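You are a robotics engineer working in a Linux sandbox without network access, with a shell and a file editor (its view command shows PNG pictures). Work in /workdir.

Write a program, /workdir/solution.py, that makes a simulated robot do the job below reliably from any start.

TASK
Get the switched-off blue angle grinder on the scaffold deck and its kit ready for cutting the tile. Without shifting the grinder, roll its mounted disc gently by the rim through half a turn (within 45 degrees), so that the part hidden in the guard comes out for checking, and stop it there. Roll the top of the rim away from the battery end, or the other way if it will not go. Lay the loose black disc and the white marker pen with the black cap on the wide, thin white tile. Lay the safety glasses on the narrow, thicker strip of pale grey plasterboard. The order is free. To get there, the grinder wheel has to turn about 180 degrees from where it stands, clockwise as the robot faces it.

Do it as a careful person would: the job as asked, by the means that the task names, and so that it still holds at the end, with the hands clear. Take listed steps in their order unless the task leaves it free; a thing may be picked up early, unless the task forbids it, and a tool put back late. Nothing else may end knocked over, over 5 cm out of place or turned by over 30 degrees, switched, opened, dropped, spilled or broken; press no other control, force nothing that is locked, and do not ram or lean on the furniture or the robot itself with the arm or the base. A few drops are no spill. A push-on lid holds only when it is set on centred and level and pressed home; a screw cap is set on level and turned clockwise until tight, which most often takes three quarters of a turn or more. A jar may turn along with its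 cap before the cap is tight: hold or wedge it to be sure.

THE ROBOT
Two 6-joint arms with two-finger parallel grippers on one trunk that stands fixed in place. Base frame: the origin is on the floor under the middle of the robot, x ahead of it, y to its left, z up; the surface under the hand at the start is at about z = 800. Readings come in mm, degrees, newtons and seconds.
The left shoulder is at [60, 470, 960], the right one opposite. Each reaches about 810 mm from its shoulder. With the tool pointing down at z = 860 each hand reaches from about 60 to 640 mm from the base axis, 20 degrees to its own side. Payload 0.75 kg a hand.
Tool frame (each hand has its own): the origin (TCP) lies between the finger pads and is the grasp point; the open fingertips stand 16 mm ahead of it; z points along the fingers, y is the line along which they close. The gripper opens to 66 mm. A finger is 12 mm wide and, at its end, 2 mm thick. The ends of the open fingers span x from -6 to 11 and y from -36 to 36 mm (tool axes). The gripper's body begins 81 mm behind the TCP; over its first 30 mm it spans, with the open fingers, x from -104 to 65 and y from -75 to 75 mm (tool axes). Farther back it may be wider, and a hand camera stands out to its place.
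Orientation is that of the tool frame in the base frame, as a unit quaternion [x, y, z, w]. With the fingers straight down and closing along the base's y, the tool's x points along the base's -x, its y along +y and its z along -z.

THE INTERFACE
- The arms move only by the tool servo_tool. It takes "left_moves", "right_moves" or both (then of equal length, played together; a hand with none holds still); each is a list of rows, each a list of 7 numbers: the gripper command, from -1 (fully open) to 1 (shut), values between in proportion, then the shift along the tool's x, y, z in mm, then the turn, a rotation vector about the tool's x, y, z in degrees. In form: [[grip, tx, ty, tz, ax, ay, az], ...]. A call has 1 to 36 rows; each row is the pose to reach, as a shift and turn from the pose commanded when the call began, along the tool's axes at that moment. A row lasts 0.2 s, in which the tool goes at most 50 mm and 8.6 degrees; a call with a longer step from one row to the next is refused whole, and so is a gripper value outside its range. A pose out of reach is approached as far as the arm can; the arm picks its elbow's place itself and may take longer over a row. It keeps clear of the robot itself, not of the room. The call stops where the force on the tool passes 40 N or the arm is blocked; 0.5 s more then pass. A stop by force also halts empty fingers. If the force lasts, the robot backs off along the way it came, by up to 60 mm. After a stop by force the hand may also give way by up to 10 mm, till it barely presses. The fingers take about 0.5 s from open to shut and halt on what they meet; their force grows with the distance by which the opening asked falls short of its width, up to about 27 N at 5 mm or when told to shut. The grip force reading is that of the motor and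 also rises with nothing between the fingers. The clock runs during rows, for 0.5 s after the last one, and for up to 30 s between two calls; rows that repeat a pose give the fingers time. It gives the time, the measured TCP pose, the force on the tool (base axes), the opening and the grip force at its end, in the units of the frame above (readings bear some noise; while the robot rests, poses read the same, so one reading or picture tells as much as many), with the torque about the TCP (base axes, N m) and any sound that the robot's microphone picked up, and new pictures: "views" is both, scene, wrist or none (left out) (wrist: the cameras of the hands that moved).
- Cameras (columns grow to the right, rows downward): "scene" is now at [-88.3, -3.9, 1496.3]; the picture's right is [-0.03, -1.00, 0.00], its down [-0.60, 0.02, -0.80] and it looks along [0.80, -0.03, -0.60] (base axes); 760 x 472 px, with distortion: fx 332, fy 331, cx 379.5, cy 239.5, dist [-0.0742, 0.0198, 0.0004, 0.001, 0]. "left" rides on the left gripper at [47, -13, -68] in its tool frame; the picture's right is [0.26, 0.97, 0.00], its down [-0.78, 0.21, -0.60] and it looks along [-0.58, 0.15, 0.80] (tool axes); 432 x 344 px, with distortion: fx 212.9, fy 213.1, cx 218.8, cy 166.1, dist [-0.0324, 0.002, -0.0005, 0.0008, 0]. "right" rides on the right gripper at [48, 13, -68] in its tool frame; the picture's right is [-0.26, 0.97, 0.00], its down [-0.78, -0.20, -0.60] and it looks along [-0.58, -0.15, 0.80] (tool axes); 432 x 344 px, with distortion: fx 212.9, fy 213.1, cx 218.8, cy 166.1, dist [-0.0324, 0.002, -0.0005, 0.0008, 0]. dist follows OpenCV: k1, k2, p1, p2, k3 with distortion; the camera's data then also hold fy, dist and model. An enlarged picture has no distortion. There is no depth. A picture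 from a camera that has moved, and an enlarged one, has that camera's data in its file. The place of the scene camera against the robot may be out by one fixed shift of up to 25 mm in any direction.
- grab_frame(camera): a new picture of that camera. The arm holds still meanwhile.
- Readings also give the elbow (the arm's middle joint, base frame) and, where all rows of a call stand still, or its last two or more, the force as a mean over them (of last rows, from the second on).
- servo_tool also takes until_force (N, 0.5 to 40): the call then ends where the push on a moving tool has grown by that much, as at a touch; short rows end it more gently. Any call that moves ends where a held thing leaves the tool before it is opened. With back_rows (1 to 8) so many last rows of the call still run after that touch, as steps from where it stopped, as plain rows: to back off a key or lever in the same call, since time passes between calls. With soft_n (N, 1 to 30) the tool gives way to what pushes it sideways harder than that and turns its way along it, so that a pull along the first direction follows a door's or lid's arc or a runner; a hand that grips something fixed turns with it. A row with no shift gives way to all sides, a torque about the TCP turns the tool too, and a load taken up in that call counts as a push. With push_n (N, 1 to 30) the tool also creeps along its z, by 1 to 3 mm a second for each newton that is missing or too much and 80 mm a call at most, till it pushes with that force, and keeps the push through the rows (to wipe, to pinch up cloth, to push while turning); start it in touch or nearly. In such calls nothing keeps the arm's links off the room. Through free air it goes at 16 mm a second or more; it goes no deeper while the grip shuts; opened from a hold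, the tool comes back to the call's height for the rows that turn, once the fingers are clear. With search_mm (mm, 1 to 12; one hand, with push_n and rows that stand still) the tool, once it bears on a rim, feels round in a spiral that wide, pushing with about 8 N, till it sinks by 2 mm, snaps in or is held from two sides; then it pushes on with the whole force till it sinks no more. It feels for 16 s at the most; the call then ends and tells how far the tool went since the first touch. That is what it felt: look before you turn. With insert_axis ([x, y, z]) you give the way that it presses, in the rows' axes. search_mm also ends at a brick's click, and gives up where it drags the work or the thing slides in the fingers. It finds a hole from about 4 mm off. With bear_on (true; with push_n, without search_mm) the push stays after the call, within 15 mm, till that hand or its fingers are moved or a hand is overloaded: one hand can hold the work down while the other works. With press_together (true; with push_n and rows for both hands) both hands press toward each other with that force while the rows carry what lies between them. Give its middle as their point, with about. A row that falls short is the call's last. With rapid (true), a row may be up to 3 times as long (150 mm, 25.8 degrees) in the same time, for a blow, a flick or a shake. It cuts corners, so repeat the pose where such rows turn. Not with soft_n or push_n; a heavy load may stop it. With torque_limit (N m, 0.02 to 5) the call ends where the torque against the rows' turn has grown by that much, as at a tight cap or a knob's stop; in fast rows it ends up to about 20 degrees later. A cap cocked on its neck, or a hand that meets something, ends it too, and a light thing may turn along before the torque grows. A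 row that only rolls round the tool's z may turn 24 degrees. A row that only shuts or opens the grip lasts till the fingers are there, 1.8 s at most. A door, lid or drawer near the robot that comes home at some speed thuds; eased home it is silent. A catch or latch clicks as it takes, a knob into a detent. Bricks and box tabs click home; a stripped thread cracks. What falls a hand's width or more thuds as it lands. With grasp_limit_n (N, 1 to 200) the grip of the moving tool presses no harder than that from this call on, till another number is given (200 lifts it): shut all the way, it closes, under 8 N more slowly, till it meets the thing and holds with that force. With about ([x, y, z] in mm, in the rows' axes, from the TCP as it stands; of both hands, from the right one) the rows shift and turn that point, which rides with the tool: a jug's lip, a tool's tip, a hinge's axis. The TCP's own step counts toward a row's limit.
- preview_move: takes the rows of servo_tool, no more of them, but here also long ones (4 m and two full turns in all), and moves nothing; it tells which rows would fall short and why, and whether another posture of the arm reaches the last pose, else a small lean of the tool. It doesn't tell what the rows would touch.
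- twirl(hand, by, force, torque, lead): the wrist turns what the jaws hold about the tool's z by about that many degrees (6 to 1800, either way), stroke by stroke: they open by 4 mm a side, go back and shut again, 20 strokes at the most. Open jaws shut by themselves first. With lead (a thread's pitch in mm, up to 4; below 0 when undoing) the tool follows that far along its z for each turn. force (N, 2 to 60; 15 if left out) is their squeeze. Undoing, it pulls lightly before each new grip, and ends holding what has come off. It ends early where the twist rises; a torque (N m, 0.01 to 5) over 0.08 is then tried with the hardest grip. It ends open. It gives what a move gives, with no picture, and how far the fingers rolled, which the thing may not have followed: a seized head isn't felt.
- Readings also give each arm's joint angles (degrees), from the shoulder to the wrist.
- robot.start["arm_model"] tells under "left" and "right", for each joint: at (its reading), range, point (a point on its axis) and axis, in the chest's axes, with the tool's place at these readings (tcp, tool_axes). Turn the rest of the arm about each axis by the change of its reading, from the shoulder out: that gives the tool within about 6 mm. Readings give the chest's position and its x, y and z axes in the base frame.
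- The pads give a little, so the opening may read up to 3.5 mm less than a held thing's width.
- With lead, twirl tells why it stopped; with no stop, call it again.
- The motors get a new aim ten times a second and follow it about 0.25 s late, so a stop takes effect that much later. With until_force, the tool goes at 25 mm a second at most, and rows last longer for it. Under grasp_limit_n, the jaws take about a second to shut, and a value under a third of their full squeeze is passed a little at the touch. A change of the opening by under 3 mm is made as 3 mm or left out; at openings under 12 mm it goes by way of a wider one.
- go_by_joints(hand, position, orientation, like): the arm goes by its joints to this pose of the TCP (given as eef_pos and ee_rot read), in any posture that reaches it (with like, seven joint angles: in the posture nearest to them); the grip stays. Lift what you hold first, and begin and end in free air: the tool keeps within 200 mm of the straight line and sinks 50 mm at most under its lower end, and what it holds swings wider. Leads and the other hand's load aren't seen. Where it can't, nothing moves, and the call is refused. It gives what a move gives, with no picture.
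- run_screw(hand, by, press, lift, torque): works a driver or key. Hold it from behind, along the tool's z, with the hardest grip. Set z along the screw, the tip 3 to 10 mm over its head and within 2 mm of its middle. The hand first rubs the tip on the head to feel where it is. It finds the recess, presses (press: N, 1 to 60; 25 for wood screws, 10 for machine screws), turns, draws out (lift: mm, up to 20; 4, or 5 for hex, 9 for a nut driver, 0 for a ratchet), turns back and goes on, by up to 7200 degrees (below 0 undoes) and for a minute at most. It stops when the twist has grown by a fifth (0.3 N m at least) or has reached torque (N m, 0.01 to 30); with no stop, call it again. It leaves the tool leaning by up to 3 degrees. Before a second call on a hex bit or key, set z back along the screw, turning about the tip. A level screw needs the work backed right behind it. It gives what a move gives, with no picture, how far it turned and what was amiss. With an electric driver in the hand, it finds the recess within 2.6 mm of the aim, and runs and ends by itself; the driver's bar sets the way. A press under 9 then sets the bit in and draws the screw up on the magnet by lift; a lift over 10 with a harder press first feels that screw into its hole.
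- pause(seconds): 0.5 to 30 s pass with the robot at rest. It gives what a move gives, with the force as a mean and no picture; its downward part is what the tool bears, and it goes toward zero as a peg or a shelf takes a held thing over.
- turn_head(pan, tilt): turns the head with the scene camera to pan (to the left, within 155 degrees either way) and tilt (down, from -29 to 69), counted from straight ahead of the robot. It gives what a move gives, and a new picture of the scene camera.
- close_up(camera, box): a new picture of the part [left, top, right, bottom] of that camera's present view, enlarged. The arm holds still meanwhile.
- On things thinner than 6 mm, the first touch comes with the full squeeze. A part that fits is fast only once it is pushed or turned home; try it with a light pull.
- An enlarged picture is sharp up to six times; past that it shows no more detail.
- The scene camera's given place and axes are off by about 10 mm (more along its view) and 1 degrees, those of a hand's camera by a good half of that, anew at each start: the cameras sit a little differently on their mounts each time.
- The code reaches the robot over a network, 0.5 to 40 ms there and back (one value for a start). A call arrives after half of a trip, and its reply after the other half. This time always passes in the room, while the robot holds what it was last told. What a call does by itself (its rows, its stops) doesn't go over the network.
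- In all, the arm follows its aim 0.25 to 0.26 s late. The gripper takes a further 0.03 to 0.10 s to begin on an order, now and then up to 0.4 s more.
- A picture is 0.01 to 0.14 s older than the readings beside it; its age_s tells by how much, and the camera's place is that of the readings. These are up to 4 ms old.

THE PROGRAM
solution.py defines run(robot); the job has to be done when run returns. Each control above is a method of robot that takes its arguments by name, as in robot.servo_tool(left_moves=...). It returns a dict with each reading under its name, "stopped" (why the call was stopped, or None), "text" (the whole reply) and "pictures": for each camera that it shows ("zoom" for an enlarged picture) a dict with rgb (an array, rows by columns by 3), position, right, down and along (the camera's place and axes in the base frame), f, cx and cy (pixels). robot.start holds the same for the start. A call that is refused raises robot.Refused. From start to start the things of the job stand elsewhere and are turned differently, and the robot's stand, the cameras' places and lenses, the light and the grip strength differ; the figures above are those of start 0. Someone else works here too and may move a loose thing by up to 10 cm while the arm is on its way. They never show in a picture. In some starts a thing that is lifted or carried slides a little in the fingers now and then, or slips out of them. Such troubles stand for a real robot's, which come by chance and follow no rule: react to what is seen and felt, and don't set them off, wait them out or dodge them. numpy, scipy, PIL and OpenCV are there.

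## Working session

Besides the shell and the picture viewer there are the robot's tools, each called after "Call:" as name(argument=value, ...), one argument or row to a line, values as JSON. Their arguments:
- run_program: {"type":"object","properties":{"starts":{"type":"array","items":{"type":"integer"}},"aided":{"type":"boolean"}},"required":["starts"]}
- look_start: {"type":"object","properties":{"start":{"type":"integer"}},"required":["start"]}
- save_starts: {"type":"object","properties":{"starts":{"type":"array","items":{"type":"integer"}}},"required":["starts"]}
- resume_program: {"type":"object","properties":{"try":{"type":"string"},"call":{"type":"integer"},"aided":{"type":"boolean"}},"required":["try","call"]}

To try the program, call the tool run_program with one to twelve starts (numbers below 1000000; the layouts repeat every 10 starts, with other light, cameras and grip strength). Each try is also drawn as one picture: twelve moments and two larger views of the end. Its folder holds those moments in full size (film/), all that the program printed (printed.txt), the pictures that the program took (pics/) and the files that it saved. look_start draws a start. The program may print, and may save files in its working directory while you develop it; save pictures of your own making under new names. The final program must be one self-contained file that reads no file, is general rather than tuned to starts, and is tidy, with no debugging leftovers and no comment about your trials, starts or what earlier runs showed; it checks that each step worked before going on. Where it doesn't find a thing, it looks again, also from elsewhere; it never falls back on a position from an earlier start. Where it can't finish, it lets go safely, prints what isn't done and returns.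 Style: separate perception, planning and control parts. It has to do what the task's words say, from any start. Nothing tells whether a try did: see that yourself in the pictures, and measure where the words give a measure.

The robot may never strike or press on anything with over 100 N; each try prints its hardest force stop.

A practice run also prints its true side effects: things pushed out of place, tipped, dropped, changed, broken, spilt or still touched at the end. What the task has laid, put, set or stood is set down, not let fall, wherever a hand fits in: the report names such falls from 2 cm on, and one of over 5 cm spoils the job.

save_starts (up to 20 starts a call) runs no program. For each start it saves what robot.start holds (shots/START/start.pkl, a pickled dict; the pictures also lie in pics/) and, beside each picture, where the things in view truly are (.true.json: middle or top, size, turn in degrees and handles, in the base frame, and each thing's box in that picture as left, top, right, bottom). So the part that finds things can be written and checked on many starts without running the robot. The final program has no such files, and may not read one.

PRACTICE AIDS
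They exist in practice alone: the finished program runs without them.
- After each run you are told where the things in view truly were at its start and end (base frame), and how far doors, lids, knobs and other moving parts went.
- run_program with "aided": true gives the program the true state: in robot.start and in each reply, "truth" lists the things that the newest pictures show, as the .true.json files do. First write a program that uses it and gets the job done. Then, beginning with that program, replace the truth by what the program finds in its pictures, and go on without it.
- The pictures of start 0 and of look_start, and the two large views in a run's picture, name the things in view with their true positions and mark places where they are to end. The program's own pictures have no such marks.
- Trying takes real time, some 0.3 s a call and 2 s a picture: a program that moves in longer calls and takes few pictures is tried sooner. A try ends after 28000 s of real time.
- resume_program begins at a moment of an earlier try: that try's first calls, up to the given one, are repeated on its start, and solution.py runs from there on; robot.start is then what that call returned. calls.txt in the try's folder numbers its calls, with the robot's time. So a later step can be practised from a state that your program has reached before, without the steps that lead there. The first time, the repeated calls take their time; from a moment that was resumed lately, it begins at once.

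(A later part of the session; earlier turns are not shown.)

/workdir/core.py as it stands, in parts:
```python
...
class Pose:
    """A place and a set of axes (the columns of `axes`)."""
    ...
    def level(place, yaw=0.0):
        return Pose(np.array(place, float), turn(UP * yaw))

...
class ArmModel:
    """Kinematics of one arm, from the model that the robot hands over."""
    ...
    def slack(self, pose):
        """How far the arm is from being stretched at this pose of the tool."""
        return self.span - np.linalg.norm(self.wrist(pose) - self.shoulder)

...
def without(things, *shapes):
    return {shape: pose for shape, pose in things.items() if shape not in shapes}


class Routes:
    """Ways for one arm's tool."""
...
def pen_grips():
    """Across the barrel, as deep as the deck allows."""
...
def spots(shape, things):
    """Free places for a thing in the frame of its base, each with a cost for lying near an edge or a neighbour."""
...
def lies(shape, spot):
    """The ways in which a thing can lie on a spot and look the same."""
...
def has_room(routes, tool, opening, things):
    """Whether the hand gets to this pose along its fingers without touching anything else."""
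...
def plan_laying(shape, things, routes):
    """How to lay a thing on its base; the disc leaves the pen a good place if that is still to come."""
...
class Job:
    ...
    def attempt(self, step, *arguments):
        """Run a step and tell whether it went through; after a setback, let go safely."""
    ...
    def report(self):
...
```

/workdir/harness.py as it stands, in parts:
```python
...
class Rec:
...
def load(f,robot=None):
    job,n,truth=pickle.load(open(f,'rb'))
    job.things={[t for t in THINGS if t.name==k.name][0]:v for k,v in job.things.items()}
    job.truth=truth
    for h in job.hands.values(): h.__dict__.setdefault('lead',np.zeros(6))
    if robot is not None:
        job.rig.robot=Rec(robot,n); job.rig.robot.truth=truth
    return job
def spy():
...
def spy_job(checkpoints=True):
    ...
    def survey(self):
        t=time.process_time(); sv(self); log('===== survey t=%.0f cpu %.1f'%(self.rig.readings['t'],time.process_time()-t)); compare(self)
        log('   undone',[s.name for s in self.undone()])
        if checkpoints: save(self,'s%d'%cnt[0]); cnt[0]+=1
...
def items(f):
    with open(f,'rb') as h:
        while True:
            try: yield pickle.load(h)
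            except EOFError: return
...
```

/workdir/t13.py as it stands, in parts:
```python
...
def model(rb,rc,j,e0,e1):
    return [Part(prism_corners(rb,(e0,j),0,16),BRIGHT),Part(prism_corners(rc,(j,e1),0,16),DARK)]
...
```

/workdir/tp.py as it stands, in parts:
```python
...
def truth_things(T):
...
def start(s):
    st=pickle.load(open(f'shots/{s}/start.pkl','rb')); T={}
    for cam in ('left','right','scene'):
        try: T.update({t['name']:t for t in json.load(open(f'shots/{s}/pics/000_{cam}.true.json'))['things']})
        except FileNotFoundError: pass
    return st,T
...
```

```bash
cd /workdir; cat src/e_shapes.py src/f_find.py; cat harness.py tc.py tc2.py full_dev.py brief.sh
```

```text
# =============================================================================
# Perception: the things of the job, each in a frame that stands under it
# =============================================================================

BLACK, BLUE, PLAIN = "black", "blue", "plain"

DISC_RADIUS, DISC_THICKNESS, BORE_RADIUS = 57.5, 6.0, 11.0
PEN_RADIUS, PEN_HALF_LENGTH = 9.0, 65.0
TILE_HALF, TILE_THICKNESS = np.array([85.0, 100.0]), 7.0
STRIP_HALF, STRIP_THICKNESS = np.array([135.0, 37.5]), 12.5
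WHEEL_RADIUS, WHEEL_THICKNESS = 46.0, 4.0
WHEEL_CENTRE = np.array([0.0, 0.0, 51.0])

# The glasses look along their x; the frame runs from one temple's end to the other's.
GLASSES_FRAME = np.array([[-29.7, -40.7, 1.0], [-13.9, 63.2, 3.0], [-8.3, 68.2, 3.6], [2.0, 68.7, 9.1],
                          [16.7, 39.7, 22.9], [21.0, 0.0, 24.1], [17.6, -39.7, 22.4], [5.8, -64.2, 11.6],
                          [1.0, -67.0, 10.4], [-12.8, -66.0, 5.9], [-18.4, -63.4, 4.0], [-40.4, 39.2, 3.4]])


@dataclass(eq=False)
class Shape:
    """What a thing looks like and what room it takes.

    `parts` give its edges, `patches` points of a telling colour, and `blocks`
    the boxes (lowest and highest corner) that it fills. After `period` degrees
    of turn it looks the same again. A thing that may lie on others has a `sole`.
    `rise` is how far its size in a close picture is trusted to correct its height.
    """
    name: str
    parts: list
    patches: dict
    blocks: np.ndarray
    period: float = 360.0
    sole: np.ndarray = None
    rise: float = 1.5

    @property
    def top(self):
        return max(high[2] for _, high in self.blocks)

    @property
    def corners(self):
        return np.concatenate([part.points for part in self.parts])


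def rounded_box(xs, ys, zs, bevel):
    sides = (xs, ys, zs)
    return np.concatenate([box_corners(*[side if i == k else np.add(side, (bevel, -bevel))
                                         for i, side in enumerate(sides)]) for k in range(3)])


def slab(name, half, thickness, bright_sides):
    sides = np.outer(half, (-1, 1))
    parts = [Part(box_corners(*sides, [thickness]), EITHER)]
    if bright_sides:
        parts.append(Part(box_corners(*sides, [0.0, thickness]), BRIGHT))
    inner = [np.arange(10.0 - h, h - 9.0, 15.0) for h in half]
    return Shape(name, parts, {PLAIN: box_corners(*inner, [thickness])},
                 [(np.r_[-half, 0.0], np.r_[half, thickness])], 180.0)


TILE = slab("tile", TILE_HALF, TILE_THICKNESS, bright_sides=False)
STRIP = slab("plasterboard strip", STRIP_HALF, STRIP_THICKNESS, bright_sides=True)
DISC = Shape("loose disc", [Part(prism_corners(DISC_RADIUS, (0.0, DISC_THICKNESS), 2, 48), DARK)],
             {BLACK: prism_corners(48.0, [DISC_THICKNESS], 2, 16)},
             [((-x, -y, 0.0), (x, y, DISC_THICKNESS)) for x, y in ((57, 22), (43, 43), (22, 57))], period=1.0,
             sole=np.r_[prism_corners(56.0, [0.0], 2, 24), prism_corners(30.0, [0.0], 2, 12)])
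PEN = Shape("marker pen",
            [Part(prism_corners(8.5, (-PEN_HALF_LENGTH, 21.0), 0, 16) + UP * PEN_RADIUS, BRIGHT),
             Part(prism_corners(9.2, (21.0, PEN_HALF_LENGTH), 0, 16) + UP * PEN_RADIUS, DARK)],
            {BLACK: box_corners((30, 43, 56), (-3, 3), [12])},
            [((-PEN_HALF_LENGTH, -PEN_RADIUS, 0.0), (PEN_HALF_LENGTH, PEN_RADIUS, 2 * PEN_RADIUS))],
            sole=box_corners(np.linspace(-63, 63, 22), [0], [0]), rise=0.0)
GLASSES = Shape("safety glasses", [Part(GLASSES_FRAME, WIRE, width=4.5)],
                {BLACK: np.linspace(GLASSES_FRAME[:-1], GLASSES_FRAME[1:], 3, endpoint=False).reshape(-1, 3)},
                [((-43.0, -71.0, 0.0), (46.0, 71.0, 27.0))],
                sole=box_corners(np.linspace(-30, 40, 8), np.linspace(-60, 60, 7), [0]))

# The grinder's x is the wheel's axis, pointing away from the gear head; its -y runs to the battery.
GRINDER = Shape("grinder",
                [Part(prism_corners(WHEEL_RADIUS, (-WHEEL_THICKNESS / 2, WHEEL_THICKNESS / 2), 0) + WHEEL_CENTRE, DARK),
                 Part(rounded_box((-12, 12), (-62, 13), (0, 73), 4), rough=True),
                 Part(rounded_box((-68, -14), (-24, 25), (0, 72), 5), rough=True),
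                 Part(prism_corners(33.0, (-180.0, -20.0), 1) + [-49.0, 0.0, 37.0], DARK, rough=True),
                 Part(rounded_box((-82, -12), (-232, -175), (5, 70), 8), rough=True),
                 Part(rounded_box((-97, 3), (-301, -231), (8, 70), 6), DARK, rough=True)],
                {BLUE: box_corners((-66, -49, -32), (-40, -95, -150, -175, -195), (30, 48)),
                 BLACK: np.r_[box_corners([-8], (-50, -25, 0), [65]), box_corners((-88, -6), (-242, -266, -290), [64])]},
                [((-3, -40, 0), (3, 46, 97)), ((-13, -62, 0), (13, 14, 74)), ((-82, -210, 0), (-12, 28, 73)),
                 ((-56, -145, 0), (-28, -110, 83)), ((-100, -335, 0), (8, -200, 73))])

BASES = {DISC: TILE, PEN: TILE, GLASSES: STRIP}
THINGS = (TILE, STRIP, GRINDER, DISC, PEN, GLASSES)


# =============================================================================
# Perception: finding the things
# =============================================================================

LEAST_SUPPORT, LEAST_MERIT = 0.55, 1.3


class Chart:
    """The edges and colours that pictures from one camera place show on the deck."""
    STEP = 2.0
    DIRECTIONS = 16
    BLOCK = 130
    BORDER = 180

    def __init__(self, views, centre, half):
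        self.views = views
        self.layers = {}
        for view in views:
            self.plan = Plan(view, centre, half, self.STEP, DECK_Z)
            if self.plan.valid.any():
                for key, layer in self._layers(self.plan).items():
                    layer = np.pad(layer * self.plan.valid, self.BORDER).astype(np.float32)
                    self.layers[key] = np.maximum(layer, self.layers.get(key, 0.0))

    def _layers(self, plan):
        slope = np.dstack(np.gradient(cv2.GaussianBlur(plan.shade, (0, 0), 0.6)))
        size = np.linalg.norm(slope, axis=-1)
        strength, normals = size / np.hypot(size, 0.025), unit(slope)
        tone = plan.shade - np.median(plan.shade[plan.valid])
        blueness = np.log((plan.rgb[..., 2] + 10.0) / (plan.rgb[..., 0] + 10.0))
        layers = {k: strength * np.clip(normals @ heading(360.0 * k / self.DIRECTIONS)[:2], 0, 1) ** 6
                  for k in range(self.DIRECTIONS)}
        layers[BLACK] = np.clip((-tone - 0.2) / 0.35, 0, 1)
        layers = {key: cv2.GaussianBlur(cv2.dilate(layer.astype(np.float32), np.ones((3, 3))), (0, 0), 0.7)
                  for key, layer in layers.items()}
        for k in range(self.DIRECTIONS):
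            layers[EITHER, k] = np.maximum(layers[k], layers[(k + self.DIRECTIONS // 2) % self.DIRECTIONS])
        layers[BLUE] = np.clip((blueness - np.median(blueness[plan.valid]) - 0.15) / 0.3, 0, 1)
        layers[PLAIN] = np.exp(-(cv2.GaussianBlur(size, (0, 0), 2.0) / 0.015) ** 2) * (tone > -0.15)
        return layers

    def _flatten(self, points, z=DECK_Z):
        """Where the camera's rays through these points meet a level plane."""
        eye = self.views[0].pose.place
        return eye + (points - eye) * (z - eye[2]) / (points[..., 2:] - eye[2])

    def _template(self, shape, pose):
        """The layer, the cell offset and the weight of each probe for a shape at this pose."""
        view = self.views[0]
        probes = []
        for part in (p for p in shape.parts if p.look):
            points, ahead = rim(part, shape.parts, pose, view, 9.0)
            places = self._flatten(pose.apply(points))
            outward = unit(np.cross(self._flatten(pose.apply(points + ahead)) - places, UP))
            if part.look == WIRE:
                outward = np.r_[outward, -outward]
                places = np.r_[places, places] + outward * part.width / 2
            else:
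                middle = self._flatten(pose.apply(part.points.mean(0)))
                outward *= np.sign(((places - middle) * outward).sum(1))[:, None]
            for place, normal in zip(places, outward * (-1 if part.look == BRIGHT else 1)):
                k = round(bearing(normal) * self.DIRECTIONS / 360.0) % self.DIRECTIONS
                probes.append(((EITHER, k) if part.look == EITHER else k, place, 1.0))
        edge_count = len(probes)
        for key, points in shape.patches.items():
            probes += [(key, place, 0.7 * edge_count / len(points)) for place in self._flatten(pose.apply(points))]
        keys, places, weights = zip(*probes)
        offsets = np.round((np.array(places) - self._flatten(self._middle(shape, pose)))[:, :2] / self.STEP)
        offsets = np.clip(offsets.astype(int), -self.BORDER, self.BORDER) + self.BORDER
        return zip(keys, offsets, np.array(weights, np.float32) / sum(weights))

    @staticmethod
    def _middle(shape, pose):
        return pose.place + UP * shape.top / 2

    def guesses(self, shape, count=3):
        """The likeliest poses of a shape on the deck, best first, each with a score up to 1."""
        size = np.array(self.plan.valid.shape)
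        best, yaws = np.zeros(size), np.zeros(size)
        for i in range(0, size[0], self.BLOCK):
            for j in range(0, size[1], self.BLOCK):
                block = np.s_[i:i + self.BLOCK, j:j + self.BLOCK]
                rows, columns = best[block].shape
                middle = self.plan.places([i + rows / 2, j + columns / 2])
                for yaw in np.arange(0.0, shape.period, 4.0):
                    score = np.zeros((rows, columns), np.float32)
                    for key, (a, b), weight in self._template(shape, Pose.level(middle, yaw)):
                        score += weight * self.layers[key][i + a:i + a + rows, j + b:j + b + columns]
                    yaws[block][score > best[block]] = yaw
                    best[block] = np.maximum(best[block], score)
        peaks = sorted(map(tuple, np.argwhere(best == ndimage.maximum_filter(best, 15))), key=lambda c: -best[c])
        return [(best[cell], Pose.level(at_height(self._flatten(self.plan.places(cell), DECK_Z + shape.top / 2), DECK_Z),
                                        yaws[cell])) for cell in peaks[:count]]


def settled(shape, pose, things):
    """How a thing at this place and heading comes to rest on the deck and on the flat things there."""
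    level = Pose.level(pose.place, pose.yaw)
    floors = np.full(len(shape.sole), DECK_Z)
    for other in {TILE, STRIP, DISC} & set(things) - {shape}:
        points = things[other].local(level.apply(shape.sole))
        for low, high in other.blocks:
            over = np.all((points[:, :2] > low[:2]) & (points[:, :2] < high[:2]), axis=1)
            floors[over] = np.maximum(floors[over], things[other].place[2] + high[2])
    terms = np.c_[shape.sole[:, :2], np.ones(len(floors))]
    rise_x, rise_y, z = linprog([0.0, 0.0, 1.0], A_ub=-terms, b_ub=-floors, bounds=(None, None)).x
    return Pose(at_height(pose.place, z), level.axes @ turn(np.degrees(np.arctan([rise_y, -rise_x, 0.0]))))


def along_sight(pose, view, z):
    """A pose moved to another height so that it keeps its place in a view."""
    ray = pose.place - view.pose.place
    return pose.shifted(ray * (z - pose.place[2]) / ray[2])


def fit_thing(shape, guess, views, rise=0.0):
    """Fit a thing that is at rest; its height may be off by about `rise`."""
    return fit_shape(shape.parts, guess, views, np.array([0.0, 0.0, 3.5, 7.0, 7.0, rise]))


def fit_near(shape, guess, views, rise=0.0):
    """Fit a thing from a guess that may be a centimetre or two off."""
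    starts = [guess, *(guess.shifted(9.0 * way) for way in heading(np.arange(0.0, 360.0, 60.0)))]
    fits = [fit_thing(shape, start, views, rise) for start in starts]
    best = max(fits, key=lambda fit: fit.support * np.sqrt(fit.count))
    return fit_thing(shape, best.pose, views, rise)


def search(shape, chart, things, known=None):
    """Where a chart shows a thing, or None; `known` is where it was last."""
    def at_rest(guess):
        if shape.sole is None:
            return guess if known is None else along_sight(guess, chart.views[0], known.place[2])
        for _ in range(2):
            rest = settled(shape, guess, things)
            guess = Pose(along_sight(guess, chart.views[0], rest.place[2]).place, rest.axes)
        return guess

    found = []
    for score, guess in chart.guesses(shape):
        fit = fit_near(shape, at_rest(guess), chart.views)
        if score + fit.support > LEAST_MERIT:
            nearby = known is not None and level_distance(fit.pose.place, known.place) < 120.0
            found.append((score + fit.support + 0.3 * nearby, fit.pose))
    if known is not None and (fit := fit_thing(shape, at_rest(known), chart.views)).support > LEAST_SUPPORT:
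        found.append((0.7 + fit.support, fit.pose))
    return max(found, key=lambda entry: entry[0])[1] if found else None


"""dev only: logging wrappers"""
import pickle, time, json, core
from core import *
np.set_printoptions(suppress=True,precision=1,linewidth=190)
NAMES={TILE:'wall tile',STRIP:'plasterboard strip',GRINDER:'grinder wheel',DISC:'grinding disc',PEN:'marker pen',GLASSES:'safety glasses'}
REC=[]; LOG=None; JL=[]; VERBOSE=False
def log(*a):
    global LOG
    if LOG is None: LOG=open('log.txt','a')
    print(*a,file=LOG,flush=True)
class Rec:
    def __init__(s,robot,n=0):
        REC[:]=[s]; s.r=robot; s.start=robot.start; s.Refused=robot.Refused; s.n=n; s.truth={t['name']:t for t in robot.start.get('truth',[])}; s.calls=[]
    def __getattr__(s,name):
        def f(**kw):
            r=getattr(s.r,name)(**kw); s.n+=1
            s.truth.update({t['name']:t for t in r.get('truth',None) or []})
            s.calls.append((name,kw,r))
            return r
        return f
def save(job,name):
    r=job.rig.robot; job.rig.robot=None
    pickle.dump((job,r.n,r.truth),open(name+'.pkl','wb')); job.rig.robot=r
    log('saved',name,'at call',r.n)
def load(f,robot=None):
    job,n,truth=pickle.load(open(f,'rb'))
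    job.things={[t for t in THINGS if t.name==k.name][0]:v for k,v in job.things.items()}
    job.truth=truth
    for h in job.hands.values(): h.__dict__.setdefault('lead',np.zeros(6))
    if robot is not None:
        job.rig.robot=Rec(robot,n); job.rig.robot.truth=truth
    return job
def spy():
    play=Hand._play
    def _play(self,rows,**o):
        st=play(self,rows,**o); R=self.rig.readings; p=self.pose
        g=getattr(self,'_goal',None); self._goal=None
        e='' if g is None else 'err %s %s'%(p.apply(FINGER_END)-g.apply(FINGER_END),turn_of(p.axes@g.axes.T))
        if g is not None:
            q0,aim,l0,l1=self._q; J=[0,1,2,4]; f=lambda a:' '.join('%5.2f'%x for x in a[J])
            JL.append((self.name,q0,aim,l0,l1,self.angles,len(rows))); pickle.dump(JL,open('joints.pkl','wb'))
            e+=' dq[%s] short[%s] lead[%s] j5 %d'%(f(aim-q0),f(aim-self.angles),f(l1),self.angles[4]) if VERBOSE else ''
        log(' #%d %s n%d tip'%(self.rig.robot.n,self.name[0],len(rows)),p.apply(FINGER_END),e,'F',np.array(R[self.name+'_wrist_force']).round(0),'w',self.width,R[self.name+'_gripper_force'],'slack %d'%self.model.slack(p),st or '')
        return st
    Hand._play=_play
    rows=Hand._rows
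    def _rows(self,poses):
        self._goal=poses[-1]; r=rows(self,poses); self._q=(self.angles,r[1],self.lead,r[2]); return r
    Hand._rows=_rows
def compare(job):
    for sh,p in job.things.items():
        t=job.rig.robot.truth.get(NAMES[sh])
        if t: log(sh.name,p.place,round(p.yaw,1),'true',t['centre'],t.get('yaw'),'d',(p.place-t['centre'])[:2])
def spy_job(checkpoints=True):
    sv=Job.survey; cnt=[0]
    def survey(self):
        t=time.process_time(); sv(self); log('===== survey t=%.0f cpu %.1f'%(self.rig.readings['t'],time.process_time()-t)); compare(self)
        log('   undone',[s.name for s in self.undone()])
        if checkpoints: save(self,'s%d'%cnt[0]); cnt[0]+=1
    Job.survey=survey
    for n in ('see_to','pick','carry','set_down','stroke','let_go','study_wheel','seek'):
        def w(f,n=n):
            def g(self,*a,**k):
                log('--',n,*[x.name if hasattr(x,'name') else x for x in a if hasattr(x,'name') or isinstance(x,float)])
                try: r=f(self,*a,**k)
                except Setback as e: log('   SETBACK in',n,':',e); raise
                if n=='stroke': log('   gone %.1f rolled %.1f truth'%(r,self.rolled),{k:v for k,v in self.rig.robot.truth.get('grinder wheel',{}).items() if k not in('box','size','name')})
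                return r
            return g
        setattr(Job,n,w(getattr(Job,n)))
    sr=core.search; fn=core.fit_near; fits=[]
    def search(shape,chart,things,known=None):
        g=chart.guesses(shape); chart.guesses=lambda s:g; fits.clear()
        if shape is TILE: pickle.dump((REC[0].n,[bare(v) for v in chart.views],copy.deepcopy(REC[0].truth)),open('surveys.pkl','ab'))
        r=sr(shape,chart,things,known); del chart.guesses
        log('  search',shape.name[:5],' '.join('%.2f+%.2f'%(s,f.support) for (s,_),f in zip(g,fits)),'NONE' if r is None else '')
        return r
    core.search=search
    def fit_near(shape,guess,views,*rise):
        f=fn(shape,guess,views,*rise); fits.append(f); t=REC[0].truth.get(NAMES[shape])
        if rise:
            pickle.dump((REC[0].n,shape.name,guess,[bare(v) for v in views],f,t),open('near.pkl','ab'))
            log('   near',shape.name[:5],'moved',f.pose.place-guess.place,round(f.pose.yaw-guess.yaw),'z %.1f sup %.2f n%d'%(f.pose.place[2],f.support,f.count),'d',(f.pose.place-t['centre'])[:2] if t else '')
        return f
    core.fit_near=fit_near
def bare(v):
    v=copy.copy(v); v.__dict__.pop('shade',None); return v
def items(f):
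    with open(f,'rb') as h:
        while True:
            try: yield pickle.load(h)
            except EOFError: return
SH={t.name:t for t in THINGS}
from tp import *
rng=np.random.default_rng(int(sys.argv[2]) if len(sys.argv)>2 else 0)
shape={'d':DISC,'p':PEN,'g':GLASSES}[sys.argv[1]]
tot=0;bad=0;costs=[]
for s in range(10):
    st,T=start(s); th=truth_things(T); routes={h:Routes(ArmModel(st,h)) for h in HANDS}
    front=th[GRINDER].place[0]-150
    if shape is not DISC:
        p=plan_laying(DISC,th,routes); th[DISC]=th[TILE]@p.rest
    out=[]
    for k in range(14):
        while True:
            d=rng.uniform(50,100)*heading(rng.uniform(0,360)); pose=th[shape].shifted(d).turned(UP*rng.uniform(-10,10))
            pts=pose.apply(bulk(shape.blocks))
            if clearance(pts,without(th,shape))>8 and pose.place[0]>front+30: break
        t2={**th,shape:pose}
        p=plan_transfer(shape,t2,routes,spots(shape,t2)); tot+=1
        if p is None: bad+=1; out.append('NONE%s'%np.r_[pose.place[:2],pose.yaw].round().astype(int))
        else: costs.append(p.cost)
    print(s,th[shape].place[:2],' '.join(out),flush=True)
print(bad,'of',tot,np.percentile(costs,[50,75,90]))
from tp import *
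import collections
C={0:[(737,-115,41)],3:[(694,7,-148),(700,-74,-149),(713,-107,-150),(691,-23,-145),(705,-60,-150),(700,-18,-157)],5:[(588,-77,38),(601,-80,27),(565,-69,47),(712,-67,35),(565,-158,28)],6:[(652,29,47),(644,20,51),(649,66,40)],8:[(572,-74,25),(652,-27,24),(534,-66,23)],9:[(707,-89,147),(676,-50,151)]}
for s,cs in C.items():
    st,T=start(s); th=truth_things(T); routes={h:Routes(ArmModel(st,h)) for h in HANDS}
    for x,y,yaw in cs:
        pose=Pose.level([x,y,800],yaw); others=without(th,PEN,DISC); res=[]
        for skews in ((0,),(0,-15,15,-30,30,-45,45)):
          for vertical in (0,1):
            n=collections.Counter()
            for g in pen_grips():
                for sk in skews:
                    t=pose@g.pose; t=t.turned(UP*sk,t.apply(FINGER_END))
                    for h,r in routes.items():
                        if r.model.slack(t)<19 or abs(r.roll(t))>155: continue
                        body=t.apply(HAND_BODY)
                        if body[:,2].min()<818 or clearance(t.apply(np.concatenate(both_fingers(FINGER_HULL,g.opening))),without(others,TILE,STRIP))<3: continue
                        if all(clearance(body-b*t.axes[:,2],others)>10 for b in ((0,) if vertical else (0,25,55))): n[h[0]]+=1
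            res.append('%d/%d'%(n['l'],n['r']))
        print(s,(x,y,yaw),res,flush=True)
print(routes['left'].model.span,routes['left'].model.hand_length)
import sys; sys.path.insert(0,'/workdir')
from harness import *
def run(robot):
    spy(); spy_job()
    core.run(Rec(robot))
#!/bin/bash
# short digest of a run's log
for d in "$@"; do echo "##### $d"; ./showlog.sh $d/log.txt | awk '
/^===== survey/{n++; next}
/^(tile|plaster|grinder|loose|marker|safety)/{ if(n==1) {sub(/ \[.* d /," "); printf "%s | ",$0}; next}
/^ undone/{ if(n==1) print ""; next}
/^ search/{ split($3,a,"+"); if(a[1]+a[2]<1.55||/NONE/) printf "%s;",$0; next}
/^ near/{ printf "%s z%s s%s %s;",$2,$(NF-6),$(NF-4),$(NF-1) $NF; next}
/^ #/{ if(/stopped|blocked/) print; else if(/ n3 tip [^e]* F/ && ($(NF-2)>11)) {print ""; print prev2; print prev; print}; prev2=prev; prev=$0; next}
/^saved|^-- (pick|carry|set_down|stroke|study)/{next}
/^ gone/{ match($0,/now.: [-0-9.]*/); printf "%s/%s ",$4,substr($0,RSTART+6,RLENGTH-6); next}
{print}'; echo; done
```

View /workdir/start0/pics/000_scene.png

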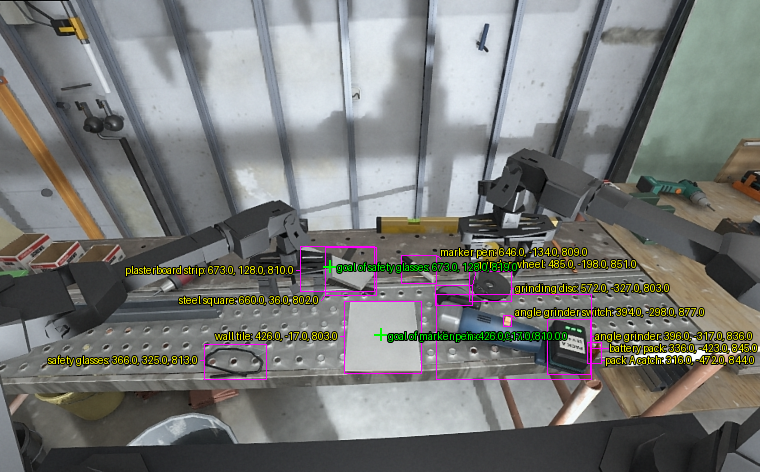

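```bash
cd /workdir; ls shots/0/pics start0/pics; python3 - <<'E'
import json,glob
for s in range(10):
    f=glob.glob(f'shots/{s}/pics/*scene*.true.json')[0]
    T=json.load(open(f))
    T=T if isinstance(T,list) else T.get('things',T)
    for t in T:
        if 'grinder wheel' in t['name'] or (s==0): print(s,{k:v for k,v in t.items() if k!='box'})
E
ls runs; ls runs/016*; cat tp.py
```

```text
shots/0/pics:
000_left.json
000_left.png
000_left.true.json
000_right.json
000_right.png
000_right.true.json
000_scene.json
000_scene.png
000_scene.true.json

start0/pics:
000_left.json
000_left.png
000_right.json
000_right.png
000_scene.json
000_scene.png
0 {'name': 'grinder wheel', 'centre': [485.0, -198.0, 851.0], 'moves': 'turns', 'axis': [0.92, -0.4, 0.0], 'pivot': [485.0, -198.0, 851.0], 'now': -0.0, 'shut_open': [0.0, 360.0]}
0 {'name': 'grinding disc', 'centre': [572.0, -327.0, 803.0], 'size': [115.0, 112.0, 6.0], 'yaw': 30.0, 'tilt': 0, 'foot_top_z': [800.0, 806.0]}
0 {'name': 'wall tile', 'centre': [426.0, -17.0, 803.0], 'size': [170.0, 200.0, 7.0], 'yaw': 87.0, 'tilt': 0, 'foot_top_z': [800.0, 807.0]}
0 {'name': 'marker pen', 'centre': [646.0, -134.0, 809.0], 'size': [130.0, 19.0, 19.0], 'yaw': 36.0, 'tilt': 0, 'foot_top_z': [799.0, 819.0]}
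0 {'name': 'safety glasses', 'centre': [366.0, 325.0, 813.0], 'size': [143.0, 91.0, 29.0], 'yaw': 83.0, 'tilt': 0, 'foot_top_z': [798.0, 828.0]}
0 {'name': 'plasterboard strip', 'centre': [673.0, 128.0, 810.0], 'size': [270.0, 75.0, 12.0], 'yaw': -122.0, 'tilt': 1, 'foot_top_z': [800.0, 820.0]}
0 {'name': 'angle grinder switch', 'centre': [394.0, -298.0, 877.0], 'handles': [[397.0, -299.0, 881.0]], 'moves': 'turns', 'axis': [-0.4, -0.92, 0.0], 'pivot': [391.0, -297.0, 870.0], 'now': -0.0, 'shut_open': [0.0, 60.0]}
0 {'name': 'angle grinder', 'centre': [396.0, -317.0, 836.0], 'size': [344.0, 106.0, 72.0], 'yaw': 67.0, 'tilt': 0, 'foot_top_z': [799.0, 872.0]}
0 {'name': 'battery pack', 'centre': [336.0, -423.0, 845.0], 'size': [70.0, 100.0, 50.0], 'yaw': 67.0, 'tilt': 0, 'foot_top_z': [820.0, 870.0]}
0 {'name': 'steel square', 'centre': [660.0, 36.0, 802.0], 'size': [170.0, 144.0, 4.0], 'yaw': -22.0, 'tilt': 0, 'foot_top_z': [800.0, 804.0]}
0 {'name': 'pack A catch', 'centre': [316.0, -472.0, 844.0], 'handles': [[314.0, -476.0, 864.0]], 'moves': 'turns', 'axis': [-0.92, 0.4, 0.0], 'pivot': [320.0, -460.0, 850.0], 'now': -0.0, 'shut_open': [0.0, 28.0]}
1 {'name': 'grinder wheel', 'centre': [435.0, -198.0, 851.0], 'moves': 'turns', 'axis': [0.92, -0.4, 0.0], 'pivot': [435.0, -198.0, 851.0], 'now': -0.0, 'shut_open': [0.0, 360.0]}
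2 {'name': 'grinder wheel', 'centre': [435.0, -148.0, 851.0], 'moves': 'turns', 'axis': [0.92, -0.4, 0.0], 'pivot': [435.0, -148.0, 851.0], 'now': -0.0, 'shut_open': [0.0, 360.0]}
3 {'name': 'grinder wheel', 'centre': [485.0, -198.0, 851.0], 'moves': 'turns', 'axis': [0.92, -0.4, 0.0], 'pivot': [485.0, -198.0, 851.0], 'now': -0.0, 'shut_open': [0.0, 360.0]}
4 {'name': 'grinder wheel', 'centre': [435.0, -248.0, 851.0], 'moves': 'turns', 'axis': [0.92, -0.4, 0.0], 'pivot': [435.0, -248.0, 851.0], 'now': -0.0, 'shut_open': [0.0, 360.0]}
5 {'name': 'grinder wheel', 'centre': [485.0, -148.0, 851.0], 'moves': 'turns', 'axis': [0.92, -0.4, 0.0], 'pivot': [485.0, -148.0, 851.0], 'now': -0.0, 'shut_open': [0.0, 360.0]}
6 {'name': 'grinder wheel', 'centre': [435.0, -98.0, 851.0], 'moves': 'turns', 'axis': [0.92, -0.4, 0.0], 'pivot': [435.0, -98.0, 851.0], 'now': -0.0, 'shut_open': [0.0, 360.0]}
7 {'name': 'grinder wheel', 'centre': [435.0, -198.0, 851.0], 'moves': 'turns', 'axis': [0.92, -0.4, 0.0], 'pivot': [435.0, -198.0, 851.0], 'now': -0.0, 'shut_open': [0.0, 360.0]}
8 {'name': 'grinder wheel', 'centre': [485.0, -148.0, 851.0], 'moves': 'turns', 'axis': [0.92, -0.4, 0.0], 'pivot': [485.0, -148.0, 851.0], 'now': -0.0, 'shut_open': [0.0, 360.0]}
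9 {'name': 'grinder wheel', 'centre': [435.0, -148.0, 851.0], 'moves': 'turns', 'axis': [0.92, -0.4, 0.0], 'pivot': [435.0, -148.0, 851.0], 'now': -0.0, 'shut_open': [0.0, 360.0]}
002_start1
003_start4
004_start0
004_start4
005_start0
005_start1
005_start4
006_start4
007_start0
007_start3
007_start5
007_start6
007_start9
008_start5
009_start5
010_start8
011_start8
012_start8
013_start1
013_start12
013_start8
014_start0
015_start21
015_start28
016_start22
016_start23
016_start29
runs/016_start22:
calls.txt
film
film.png
joints.pkl
log.txt
near.pkl
pics
printed.txt
s0.pkl
s1.pkl
s2.pkl
s3.pkl
s4.pkl
s5.pkl
solution.py
surveys.pkl

runs/016_start23:
calls.txt
film
film.png
joints.pkl
log.txt
near.pkl
pics
printed.txt
s0.pkl
s1.pkl
s2.pkl
s3.pkl
s4.pkl
solution.py
surveys.pkl

runs/016_start29:
calls.txt
film
film.png
joints.pkl
log.txt
near.pkl
pics
printed.txt
s0.pkl
s1.pkl
s2.pkl
s3.pkl
s4.pkl
solution.py
surveys.pkl
from harness import *
import sys
def truth_things(T):
    th={}
    for sh,n in NAMES.items():
        t=T[n]; c=np.array(t['centre'],float); c[2]=800
        if sh is GRINDER: yaw=bearing(t['axis'])
        elif sh is GLASSES: yaw=t['yaw']-90
        else: yaw=t['yaw']
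        if sh is STRIP: c[2]=804
        th[sh]=Pose.level(c,yaw)
    return th
def start(s):
    st=pickle.load(open(f'shots/{s}/start.pkl','rb')); T={}
    for cam in ('left','right','scene'):
        try: T.update({t['name']:t for t in json.load(open(f'shots/{s}/pics/000_{cam}.true.json'))['things']})
        except FileNotFoundError: pass
    return st,T
if __name__=='__main__':
  for s in map(int,sys.argv[1:]):
    st,T=start(s)
    miss=[n for n in NAMES.values() if n not in T]
    if miss: print(s,'missing',miss); continue
    th=truth_things(T); routes={h:Routes(ArmModel(st,h)) for h in HANDS}
    th2=dict(th)
    for sh in (DISC,PEN,GLASSES):
        t=time.time(); p=plan_laying(sh,th2,routes)
        if p is None: print(s,sh.name,'NONE %.1fs'%(time.time()-t)); continue
        a=th2[sh]@p.grip.pose; th2[sh]=th2[BASES[sh]]@p.rest; b=th2[sh]@p.grip.pose; m=routes[p.hand].model
        f=lambda x:'%s yaw %4d lean %2d ytilt %3d slack %3d'%(x.place.round(),yaw_and_lean(x.axes)[0],np.linalg.norm(yaw_and_lean(x.axes)[1]),np.degrees(np.arcsin(x.axes[2,1])),m.slack(x))
        print(s,sh.name[:6],p.hand[0],'cost %.1f'%p.cost,f(a),'->',f(b),p.rest.place[:2].round(),round(p.rest.yaw),'%.1fs'%(time.time()-t))
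```

```bash
cd /workdir; grep -n "saved\|see_to" runs/016_start2[239]/log.txt runs/014_start0/log.txt; cat dev.py | head -40; cat build.sh
```

```text
runs/016_start22/log.txt:42:saved s0 at call 50
runs/016_start22/log.txt:43:-- see_to loose disc
runs/016_start22/log.txt:98:saved s1 at call 90
runs/016_start22/log.txt:99:-- see_to marker pen
runs/016_start22/log.txt:109:   SETBACK in see_to : the marker pen is not where it was
runs/016_start22/log.txt:131:saved s2 at call 106
runs/016_start22/log.txt:132:-- see_to marker pen
runs/016_start22/log.txt:181:saved s3 at call 140
runs/016_start22/log.txt:182:-- see_to safety glasses
runs/016_start22/log.txt:232:saved s4 at call 175
runs/016_start22/log.txt:233:-- see_to grinder
runs/016_start22/log.txt:316:saved s5 at call 237
runs/016_start23/log.txt:41:saved s0 at call 49
runs/016_start23/log.txt:42:-- see_to loose disc
runs/016_start23/log.txt:95:saved s1 at call 87
runs/016_start23/log.txt:96:-- see_to marker pen
runs/016_start23/log.txt:147:saved s2 at call 123
runs/016_start23/log.txt:148:-- see_to safety glasses
runs/016_start23/log.txt:201:saved s3 at call 161
runs/016_start23/log.txt:202:-- see_to grinder
runs/016_start23/log.txt:284:saved s4 at call 222
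runs/016_start29/log.txt:41:saved s0 at call 49
runs/016_start29/log.txt:42:-- see_to loose disc
runs/016_start29/log.txt:97:saved s1 at call 89
runs/016_start29/log.txt:98:-- see_to marker pen
runs/016_start29/log.txt:149:saved s2 at call 125
runs/016_start29/log.txt:150:-- see_to safety glasses
runs/016_start29/log.txt:200:saved s3 at call 160
runs/016_start29/log.txt:201:-- see_to grinder
runs/016_start29/log.txt:284:saved s4 at call 222
runs/014_start0/log.txt:59:saved s0 at call 49
runs/014_start0/log.txt:60:-- see_to loose disc
runs/014_start0/log.txt:69:   SETBACK in see_to : the loose disc is not where it was
runs/014_start0/log.txt:109:saved s1 at call 63
runs/014_start0/log.txt:110:-- see_to loose disc
runs/014_start0/log.txt:176:saved s2 at call 96
runs/014_start0/log.txt:177:-- see_to marker pen
runs/014_start0/log.txt:242:saved s3 at call 128
runs/014_start0/log.txt:243:-- see_to safety glasses
runs/014_start0/log.txt:308:saved s4 at call 160
runs/014_start0/log.txt:309:-- see_to grinder
runs/014_start0/log.txt:409:saved s5 at call 221
import numpy as np, cv2, pickle, json
from scipy.spatial.transform import Rotation as Rot
from scipy.optimize import least_squares
from PIL import Image
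np.set_printoptions(suppress=True,precision=2,linewidth=160)
class Cam:
    def __init__(s,pic):
        s.rgb=pic['rgb']; s.p=np.array(pic['position'],float)
        M=np.array([pic['right'],pic['down'],pic['along']],float).T
        u,_,v=np.linalg.svd(M); s.R=u@v
        s.f=np.array([pic['f'],pic.get('fy',pic['f'])]); s.c=np.array([pic['cx'],pic['cy']])
        s.k=np.array(pic.get('dist',np.zeros(5)),float)
    def moved(s,rv,t):
        import copy
        c=copy.copy(s); c.R=Rot.from_rotvec(rv,degrees=True).as_matrix()@s.R; c.p=s.p+t; return c
    def dist(s,x):
        r2=(x*x).sum(-1,keepdims=True); k=s.k; X,Y=x[...,:1],x[...,1:]
        return x*(1+k[0]*r2+k[1]*r2*r2)+np.concatenate([2*k[2]*X*Y+k[3]*(r2+2*X*X),k[2]*(r2+2*Y*Y)+2*k[3]*X*Y],-1)
    def proj(s,P):
        q=(np.asarray(P,float)-s.p)@s.R
        x=q[...,:2]/np.maximum(q[...,2:],1e-3)
        x=np.clip(x,-2,2)
        return s.dist(x)*s.f+s.c
    def ray(s,uv):
        d=(np.asarray(uv,float)-s.c)/s.f; x=d.copy()
        for _ in range(8): x=x+d-s.dist(x)
        return np.concatenate([x,np.ones_like(x[...,:1])],-1)@s.R.T
    def hit(s,uv,z=800):
        r=s.ray(uv); return s.p+r*((z-s.p[2])/r[...,2:])
    def ortho(s,x0,x1,y0,y1,res,z=800):
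        X,Y=np.meshgrid(np.arange(x1,x0,-res),np.arange(y1,y0,-res),indexing='ij')
        uv=s.proj(np.stack([X,Y,X*0+z],-1)).astype(np.float32)
        return cv2.remap(s.rgb,uv[...,0],uv[...,1],cv2.INTER_LINEAR)
def loadpic(f):
    d=json.load(open(f.replace('.png','.json'))); d['rgb']=np.array(Image.open(f).convert('RGB')); return d
from scipy import ndimage as ndi
def ring_response(img,r,n=24):
    g=cv2.GaussianBlur(np.log(img.astype(np.float32).mean(-1)+10),(0,0),0.9)
    gx=cv2.Sobel(g,cv2.CV_32F,1,0,ksize=3)/8; gy=cv2.Sobel(g,cv2.CV_32F,0,1,ksize=3)/8
    m2=gx*gx+gy*gy; w=1/(m2+0.012**2)
#!/bin/bash
cd /workdir; cat src/[a-y]_*.py > core.py
```

```bash
cd /workdir; ./build.sh; cat > solution.py <<'E'
import sys; sys.path.insert(0,'/workdir')
from harness import *
def run(robot):
    spy(); spy_job(False)
    job=load('/workdir/runs/016_start29/s3.pkl',robot)
    job.direction=-1.0
    job.attempt(job.roll_wheel)
    job.survey()
    job.report()
E
```

```text
(no output)
```

Call:
resume_program(
  try="016_start29",
  call=160,
  aided=true,
)

```text
start 29: the program ran to its end; ended at 380 s after 62 calls; force stops 0; side effects: none; picture: runs/017_start29/film.png
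truly, at the start (base frame, mm): grinder wheel middle [435.0, -148.0, 851.0], turned to -0.0 degrees (shut 0.0, open 360.0); grinding disc middle [522.0, -277.0, 803.0], turned 30.0 degrees; wall tile middle [369.0, 81.0, 803.0], turned -105.0 degrees; marker pen middle [619.0, -55.0, 809.0], turned 152.0 degrees; safety glasses middle [373.0, 295.0, 813.0], turned 137.0 degrees; plasterboard strip middle [623.0, 178.0, 810.0], turned -122.0 degrees; angle grinder switch middle [344.0, -248.0, 877.0], turned to -0.0 degrees (shut 0.0, open 60.0); angle grinder middle [346.0, -267.0, 836.0], turned 67.0 degrees; battery pack middle [286.0, -373.0, 845.0], turned 67.0 degrees; pack A catch middle [266.0, -422.0, 844.0], turned to -0.0 degrees (shut 0.0, open 28.0); steel square middle [610.0, 86.0, 802.0], turned -22.0 degrees; tape measure middle [655.0, -304.0, 818.0], turned -40.0 degrees
truly, at the end (base frame, mm): grinder wheel middle [436.0, -148.0, 851.0], turned to -194.4 degrees (shut 0.0, open 360.0); grinding disc middle [334.0, 75.0, 810.0], turned -46.0 degrees; wall tile middle [369.0, 81.0, 803.0], turned -105.0 degrees; marker pen middle [438.0, 65.0, 816.0], turned -104.0 degrees; safety glasses middle [610.0, 184.0, 829.0], turned 64.0 degrees; plasterboard strip middle [623.0, 178.0, 810.0], turned -122.0 degrees; pack A catch middle [266.0, -422.0, 844.0], turned to -0.0 degrees (shut 0.0, open 28.0); battery pack middle [287.0, -373.0, 845.0], turned 67.0 degrees; angle grinder switch middle [345.0, -249.0, 877.0], turned to -0.0 degrees (shut 0.0, open 60.0); cordless screwdriver chuck middle [546.0, 628.0, 824.0], turned to -0.0 degrees (shut 0.0, open 360.0); angle grinder middle [347.0, -268.0, 836.0], turned 67.0 degrees; screwdriver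 direction switch middle [618.0, 581.0, 855.0], turned to -0.0 degrees (shut 0.0, open 60.0); long stud offcut middle [464.0, 813.0, 815.0], turned -89.0 degrees; carpenter pencil middle [630.0, -550.0, 803.0], turned 0.0 degrees
truly, parts that move: grinder wheel turns from 0 (shut) to 360 (open) degrees: -0 at the start, -194.4 to -0 on the way, -194.4 at the end; angle grinder switch turns from 0 (shut) to 60 (open) degrees: -0 at the start, -0 to -0 on the way, -0 at the end; pack A catch turns from 0 (shut) to 28 (open) degrees: -0 at the start, -0 to -0 on the way, -0 at the end; cordless screwdriver chuck turns from 0 (shut) to 360 (open) degrees: -0 at the start, -0 to -0 on the way, -0 at the end; screwdriver direction switch turns from 0 (shut) to 60 (open) degrees: -0 at the start, -0 to -0 on the way, -0 at the end
Done: all three things are laid, and the wheel has turned by 179 degrees.
```

```bash
cd /workdir; export OMP_NUM_THREADS=1; cp full_dev.py solution.py; cat > tc3.py <<'E'
from tp import *
import collections
C={3:[(700,-74,-149),(713,-107,-150)],5:[(588,-77,38),(601,-80,27),(565,-158,28)],8:[(572,-74,25)]}
for s,cs in C.items():
    st,T=start(s); th=truth_things(T); routes={h:Routes(ArmModel(st,h)) for h in HANDS}
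    p=plan_laying(DISC,th,routes); th[DISC]=th[TILE]@p.rest
    print(s,'tile',th[TILE].place,th[TILE].yaw,'disc',th[DISC].place,'grinder',th[GRINDER].place)
    for x,y,yaw in cs:
        th[PEN]=Pose.level([x,y,800],yaw); others=without(th,PEN); n=collections.Counter()
        places=spots(PEN,th); rests=[(pose,cost) for spot,cost in places for pose in lies(PEN,spot)]
        for g in pen_grips():
            for h,r in routes.items():
                t=th[PEN]@g.pose
                if r.model.slack(t)<19 or not has_room(r,t,g.opening,others): continue
                n[h,'pick']+=1
                ok=[th[TILE]@p@g.pose for p,_ in rests if r.model.slack(th[TILE]@p@g.pose)>19]
                if ok: n[h,'reach']+=1
                ok=[q for q in ok[::7] if has_room(r,q,28,others)]
                if ok: n[h,'room']+=1
        print((x,y,yaw),len(places),dict(n),flush=True)
E
time python3 tc3.py; python3 tp.py 0 1 2 3 4 5 6 7 8 9
```

```text
3 tile [407. -32. 800.] 95.0 disc [438.9 -29.2 807. ] grinder [ 485. -198.  800.]
(700, -74, -149) 24 {('right', 'pick'): 1, ('right', 'reach'): 1, ('right', 'room'): 1}
(713, -107, -150) 24 {('right', 'pick'): 10, ('right', 'reach'): 10, ('right', 'room'): 10}
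5 tile [412. 116. 800.] -85.0 disc [381.6  96.3 807. ] grinder [ 485. -148.  800.]
(588, -77, 38) 30 {('right', 'pick'): 4, ('right', 'reach'): 4}
(601, -80, 27) 30 {('right', 'pick'): 4, ('right', 'reach'): 4}
(565, -158, 28) 30 {('right', 'pick'): 47, ('right', 'reach'): 47}
8 tile [413.  95. 800.] 6.000000000000001 disc [399.4  61.4 807. ] grinder [ 485. -148.  800.]
(572, -74, 25) 28 {}
0 loose  r cost 0.6 [ 585. -358.  816.] yaw   15 lean  0 ytilt   0 slack  66 -> [429. -54. 823.] yaw  -63 lean  0 ytilt   0 slack  46 [-17. -32.] -135 3.5s
0 marker r cost 1.2 [ 625. -149.  819.] yaw   36 lean 25 ytilt   0 slack  37 -> [355. -39. 826.] yaw   87 lean 25 ytilt   0 slack 150 [ 0. 70.] 0 0.3s
0 safety l cost 1.0 [384. 330. 828.] yaw  -90 lean 40 ytilt  39 slack 365 -> [683. 131. 844.] yaw -115 lean 40 ytilt  39 slack  23 [ -0. -10.] 90 0.0s
1 loose  r cost 0.9 [ 535. -358.  816.] yaw   14 lean  4 ytilt   0 slack  97 -> [378.  16. 823.] yaw  -68 lean  5 ytilt   0 slack  31 [-17. -32.] -165 3.6s
1 marker r cost 0.5 [ 545. -168.  818.] yaw   79 lean  4 ytilt   0 slack  43 -> [307.   8. 825.] yaw  -68 lean  5 ytilt   0 slack  52 [ 0. 70.] 0 0.5s
1 safety l cost 0.1 [413. 278. 828.] yaw   -2 lean 35 ytilt  35 slack 141 -> [620. 111. 844.] yaw -126 lean 35 ytilt  35 slack  52 [ -0. -10.] 90 0.0s
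2 loose  r cost 0.7 [ 535. -308.  816.] yaw   15 lean  0 ytilt   0 slack 101 -> [323.  36. 823.] yaw  -29 lean  0 ytilt   0 slack  32 [-17.  32.] -120 3.3s
2 marker l cost 2.5 [537. -49. 819.] yaw  -35 lean 40 ytilt   0 slack  25 -> [422. 138. 826.] yaw  -74 lean 40 ytilt   0 slack 218 [  0. -70.] 180 0.3s
2 safety l cost 0.0 [385. 364. 828.] yaw  -55 lean 35 ytilt  34 slack 317 -> [633. 181. 844.] yaw -115 lean 35 ytilt  34 slack  76 [ -0. -10.] 90 0.0s
3 loose  r cost 0.6 [ 585. -358.  816.] yaw   15 lean  0 ytilt   0 slack  66 -> [405. -27. 823.] yaw -100 lean  0 ytilt   0 slack  40 [  0. -32.] 180 4.9s
3 marker r cost 2.1 [624. -64. 819.] yaw   24 lean 35 ytilt   0 slack  22 -> [337. -40. 826.] yaw   95 lean 35 ytilt   0 slack 177 [ 0. 70.] 180 0.3s
3 safety l cost 0.8 [464. 237. 828.] yaw  -38 lean 40 ytilt -39 slack 103 -> [686. 138. 844.] yaw   64 lean 40 ytilt -39 slack  23 [ -0. -10.] 90 0.0s
4 loose  r cost 0.6 [ 517. -344.  816.] yaw   14 lean  0 ytilt   0 slack 127 -> [355.   2. 823.] yaw  163 lean  0 ytilt   0 slack  45 [-17.  32.] 180 2.7s
4 marker r cost 1.3 [ 634. -110.  819.] yaw   18 lean 35 ytilt   0 slack  38 -> [379. -70. 826.] yaw   -2 lean 35 ytilt   0 slack 151 [  0. -70.] 180 0.3s
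4 safety l cost 0.2 [387. 272. 828.] yaw  -74 lean 40 ytilt  39 slack 297 -> [633.  81. 844.] yaw -115 lean 40 ytilt  39 slack  38 [ -0. -10.] 90 0.0s
5 loose  r cost 3.7 [ 581. -309.  818.] yaw   15 lean 19 ytilt   0 slack 126 -> [401.  69. 825.] yaw   35 lean 19 ytilt   0 slack  27 [ 17. -32.] 135 5.5s
5 marker r cost 3.0 [ 625. -129.  820.] yaw   35 lean 35 ytilt   5 slack  56 -> [464.  94. 827.] yaw   84 lean 37 ytilt -14 slack  32 [ 1. 63.] 165 0.3s
5 safety l cost 0.2 [427. 336. 828.] yaw  -49 lean 40 ytilt  39 slack 259 -> [683. 181. 844.] yaw -115 lean 40 ytilt  39 slack  46 [ -0. -10.] 90 0.0s
6 loose  r cost 2.9 [ 554. -216.  816.] yaw  -60 lean 14 ytilt   0 slack  43 -> [337.  89. 823.] yaw -140 lean 15 ytilt   0 slack  26 [ 17. -32.] 45 9.1s
6 marker r cost 3.8 [556.  -0. 821.] yaw   36 lean 39 ytilt  20 slack  35 -> [420.  98. 829.] yaw   86 lean 35 ytilt  -5 slack  39 [ 0. 74.] 180 0.3s
6 safety l cost 0.1 [358. 321. 828.] yaw  -47 lean 35 ytilt -34 slack 215 -> [637. 238. 844.] yaw   64 lean 35 ytilt -34 slack  96 [ -0. -10.] 90 0.0s
7 loose  r cost 0.6 [ 535. -358.  816.] yaw   15 lean  0 ytilt   0 slack 115 -> [355.   3. 823.] yaw   -3 lean  0 ytilt   0 slack  45 [ 0. 32.] 0 3.4s
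7 marker r cost 0.5 [ 596. -166.  819.] yaw   14 lean 14 ytilt   0 slack  36 -> [371. -64. 826.] yaw -169 lean 14 ytilt   0 slack  51 [  0. -70.] 180 0.4s
7 safety l cost 0.0 [344. 292. 828.] yaw  -51 lean 35 ytilt  34 slack 288 -> [633. 131. 844.] yaw -115 lean 35 ytilt  34 slack  51 [ -0. -10.] 90 0.0s
8 loose  r cost 2.3 [ 582. -309.  818.] yaw   14 lean 14 ytilt   0 slack 108 -> [413.  31. 825.] yaw   21 lean 14 ytilt   0 slack  32 [-17. -32.] 30 12.9s
8 marker l cost 7.3 [545. -27. 821.] yaw   26 lean 35 ytilt -29 slack  23 -> [357. 160. 830.] yaw    6 lean 19 ytilt   0 slack 210 [ 0. 74.] 0 0.3s
8 safety l cost 0.2 [400. 315. 828.] yaw  -66 lean 40 ytilt  39 slack 302 -> [683. 181. 844.] yaw -115 lean 40 ytilt  39 slack  46 [ -0. -10.] 90 0.0s
9 loose  r cost 0.8 [ 535. -308.  816.] yaw   14 lean  4 ytilt   0 slack  83 -> [307.  52. 823.] yaw  -60 lean  5 ytilt   0 slack  34 [ 17. -32.] 60 3.2s
9 marker r cost 5.3 [613. -59. 821.] yaw  -34 lean 38 ytilt  25 slack  21 -> [436.  60. 830.] yaw   74 lean 30 ytilt   0 slack  47 [ 0. 74.] 0 0.3s
9 safety l cost 0.0 [396. 297. 828.] yaw  -47 lean 35 ytilt  35 slack 250 -> [620. 161. 844.] yaw -126 lean 35 ytilt  35 slack  76 [ -0. -10.] 90 0.0s
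real	0m25.798s
user	0m25.670s
sys	0m0.060s
```

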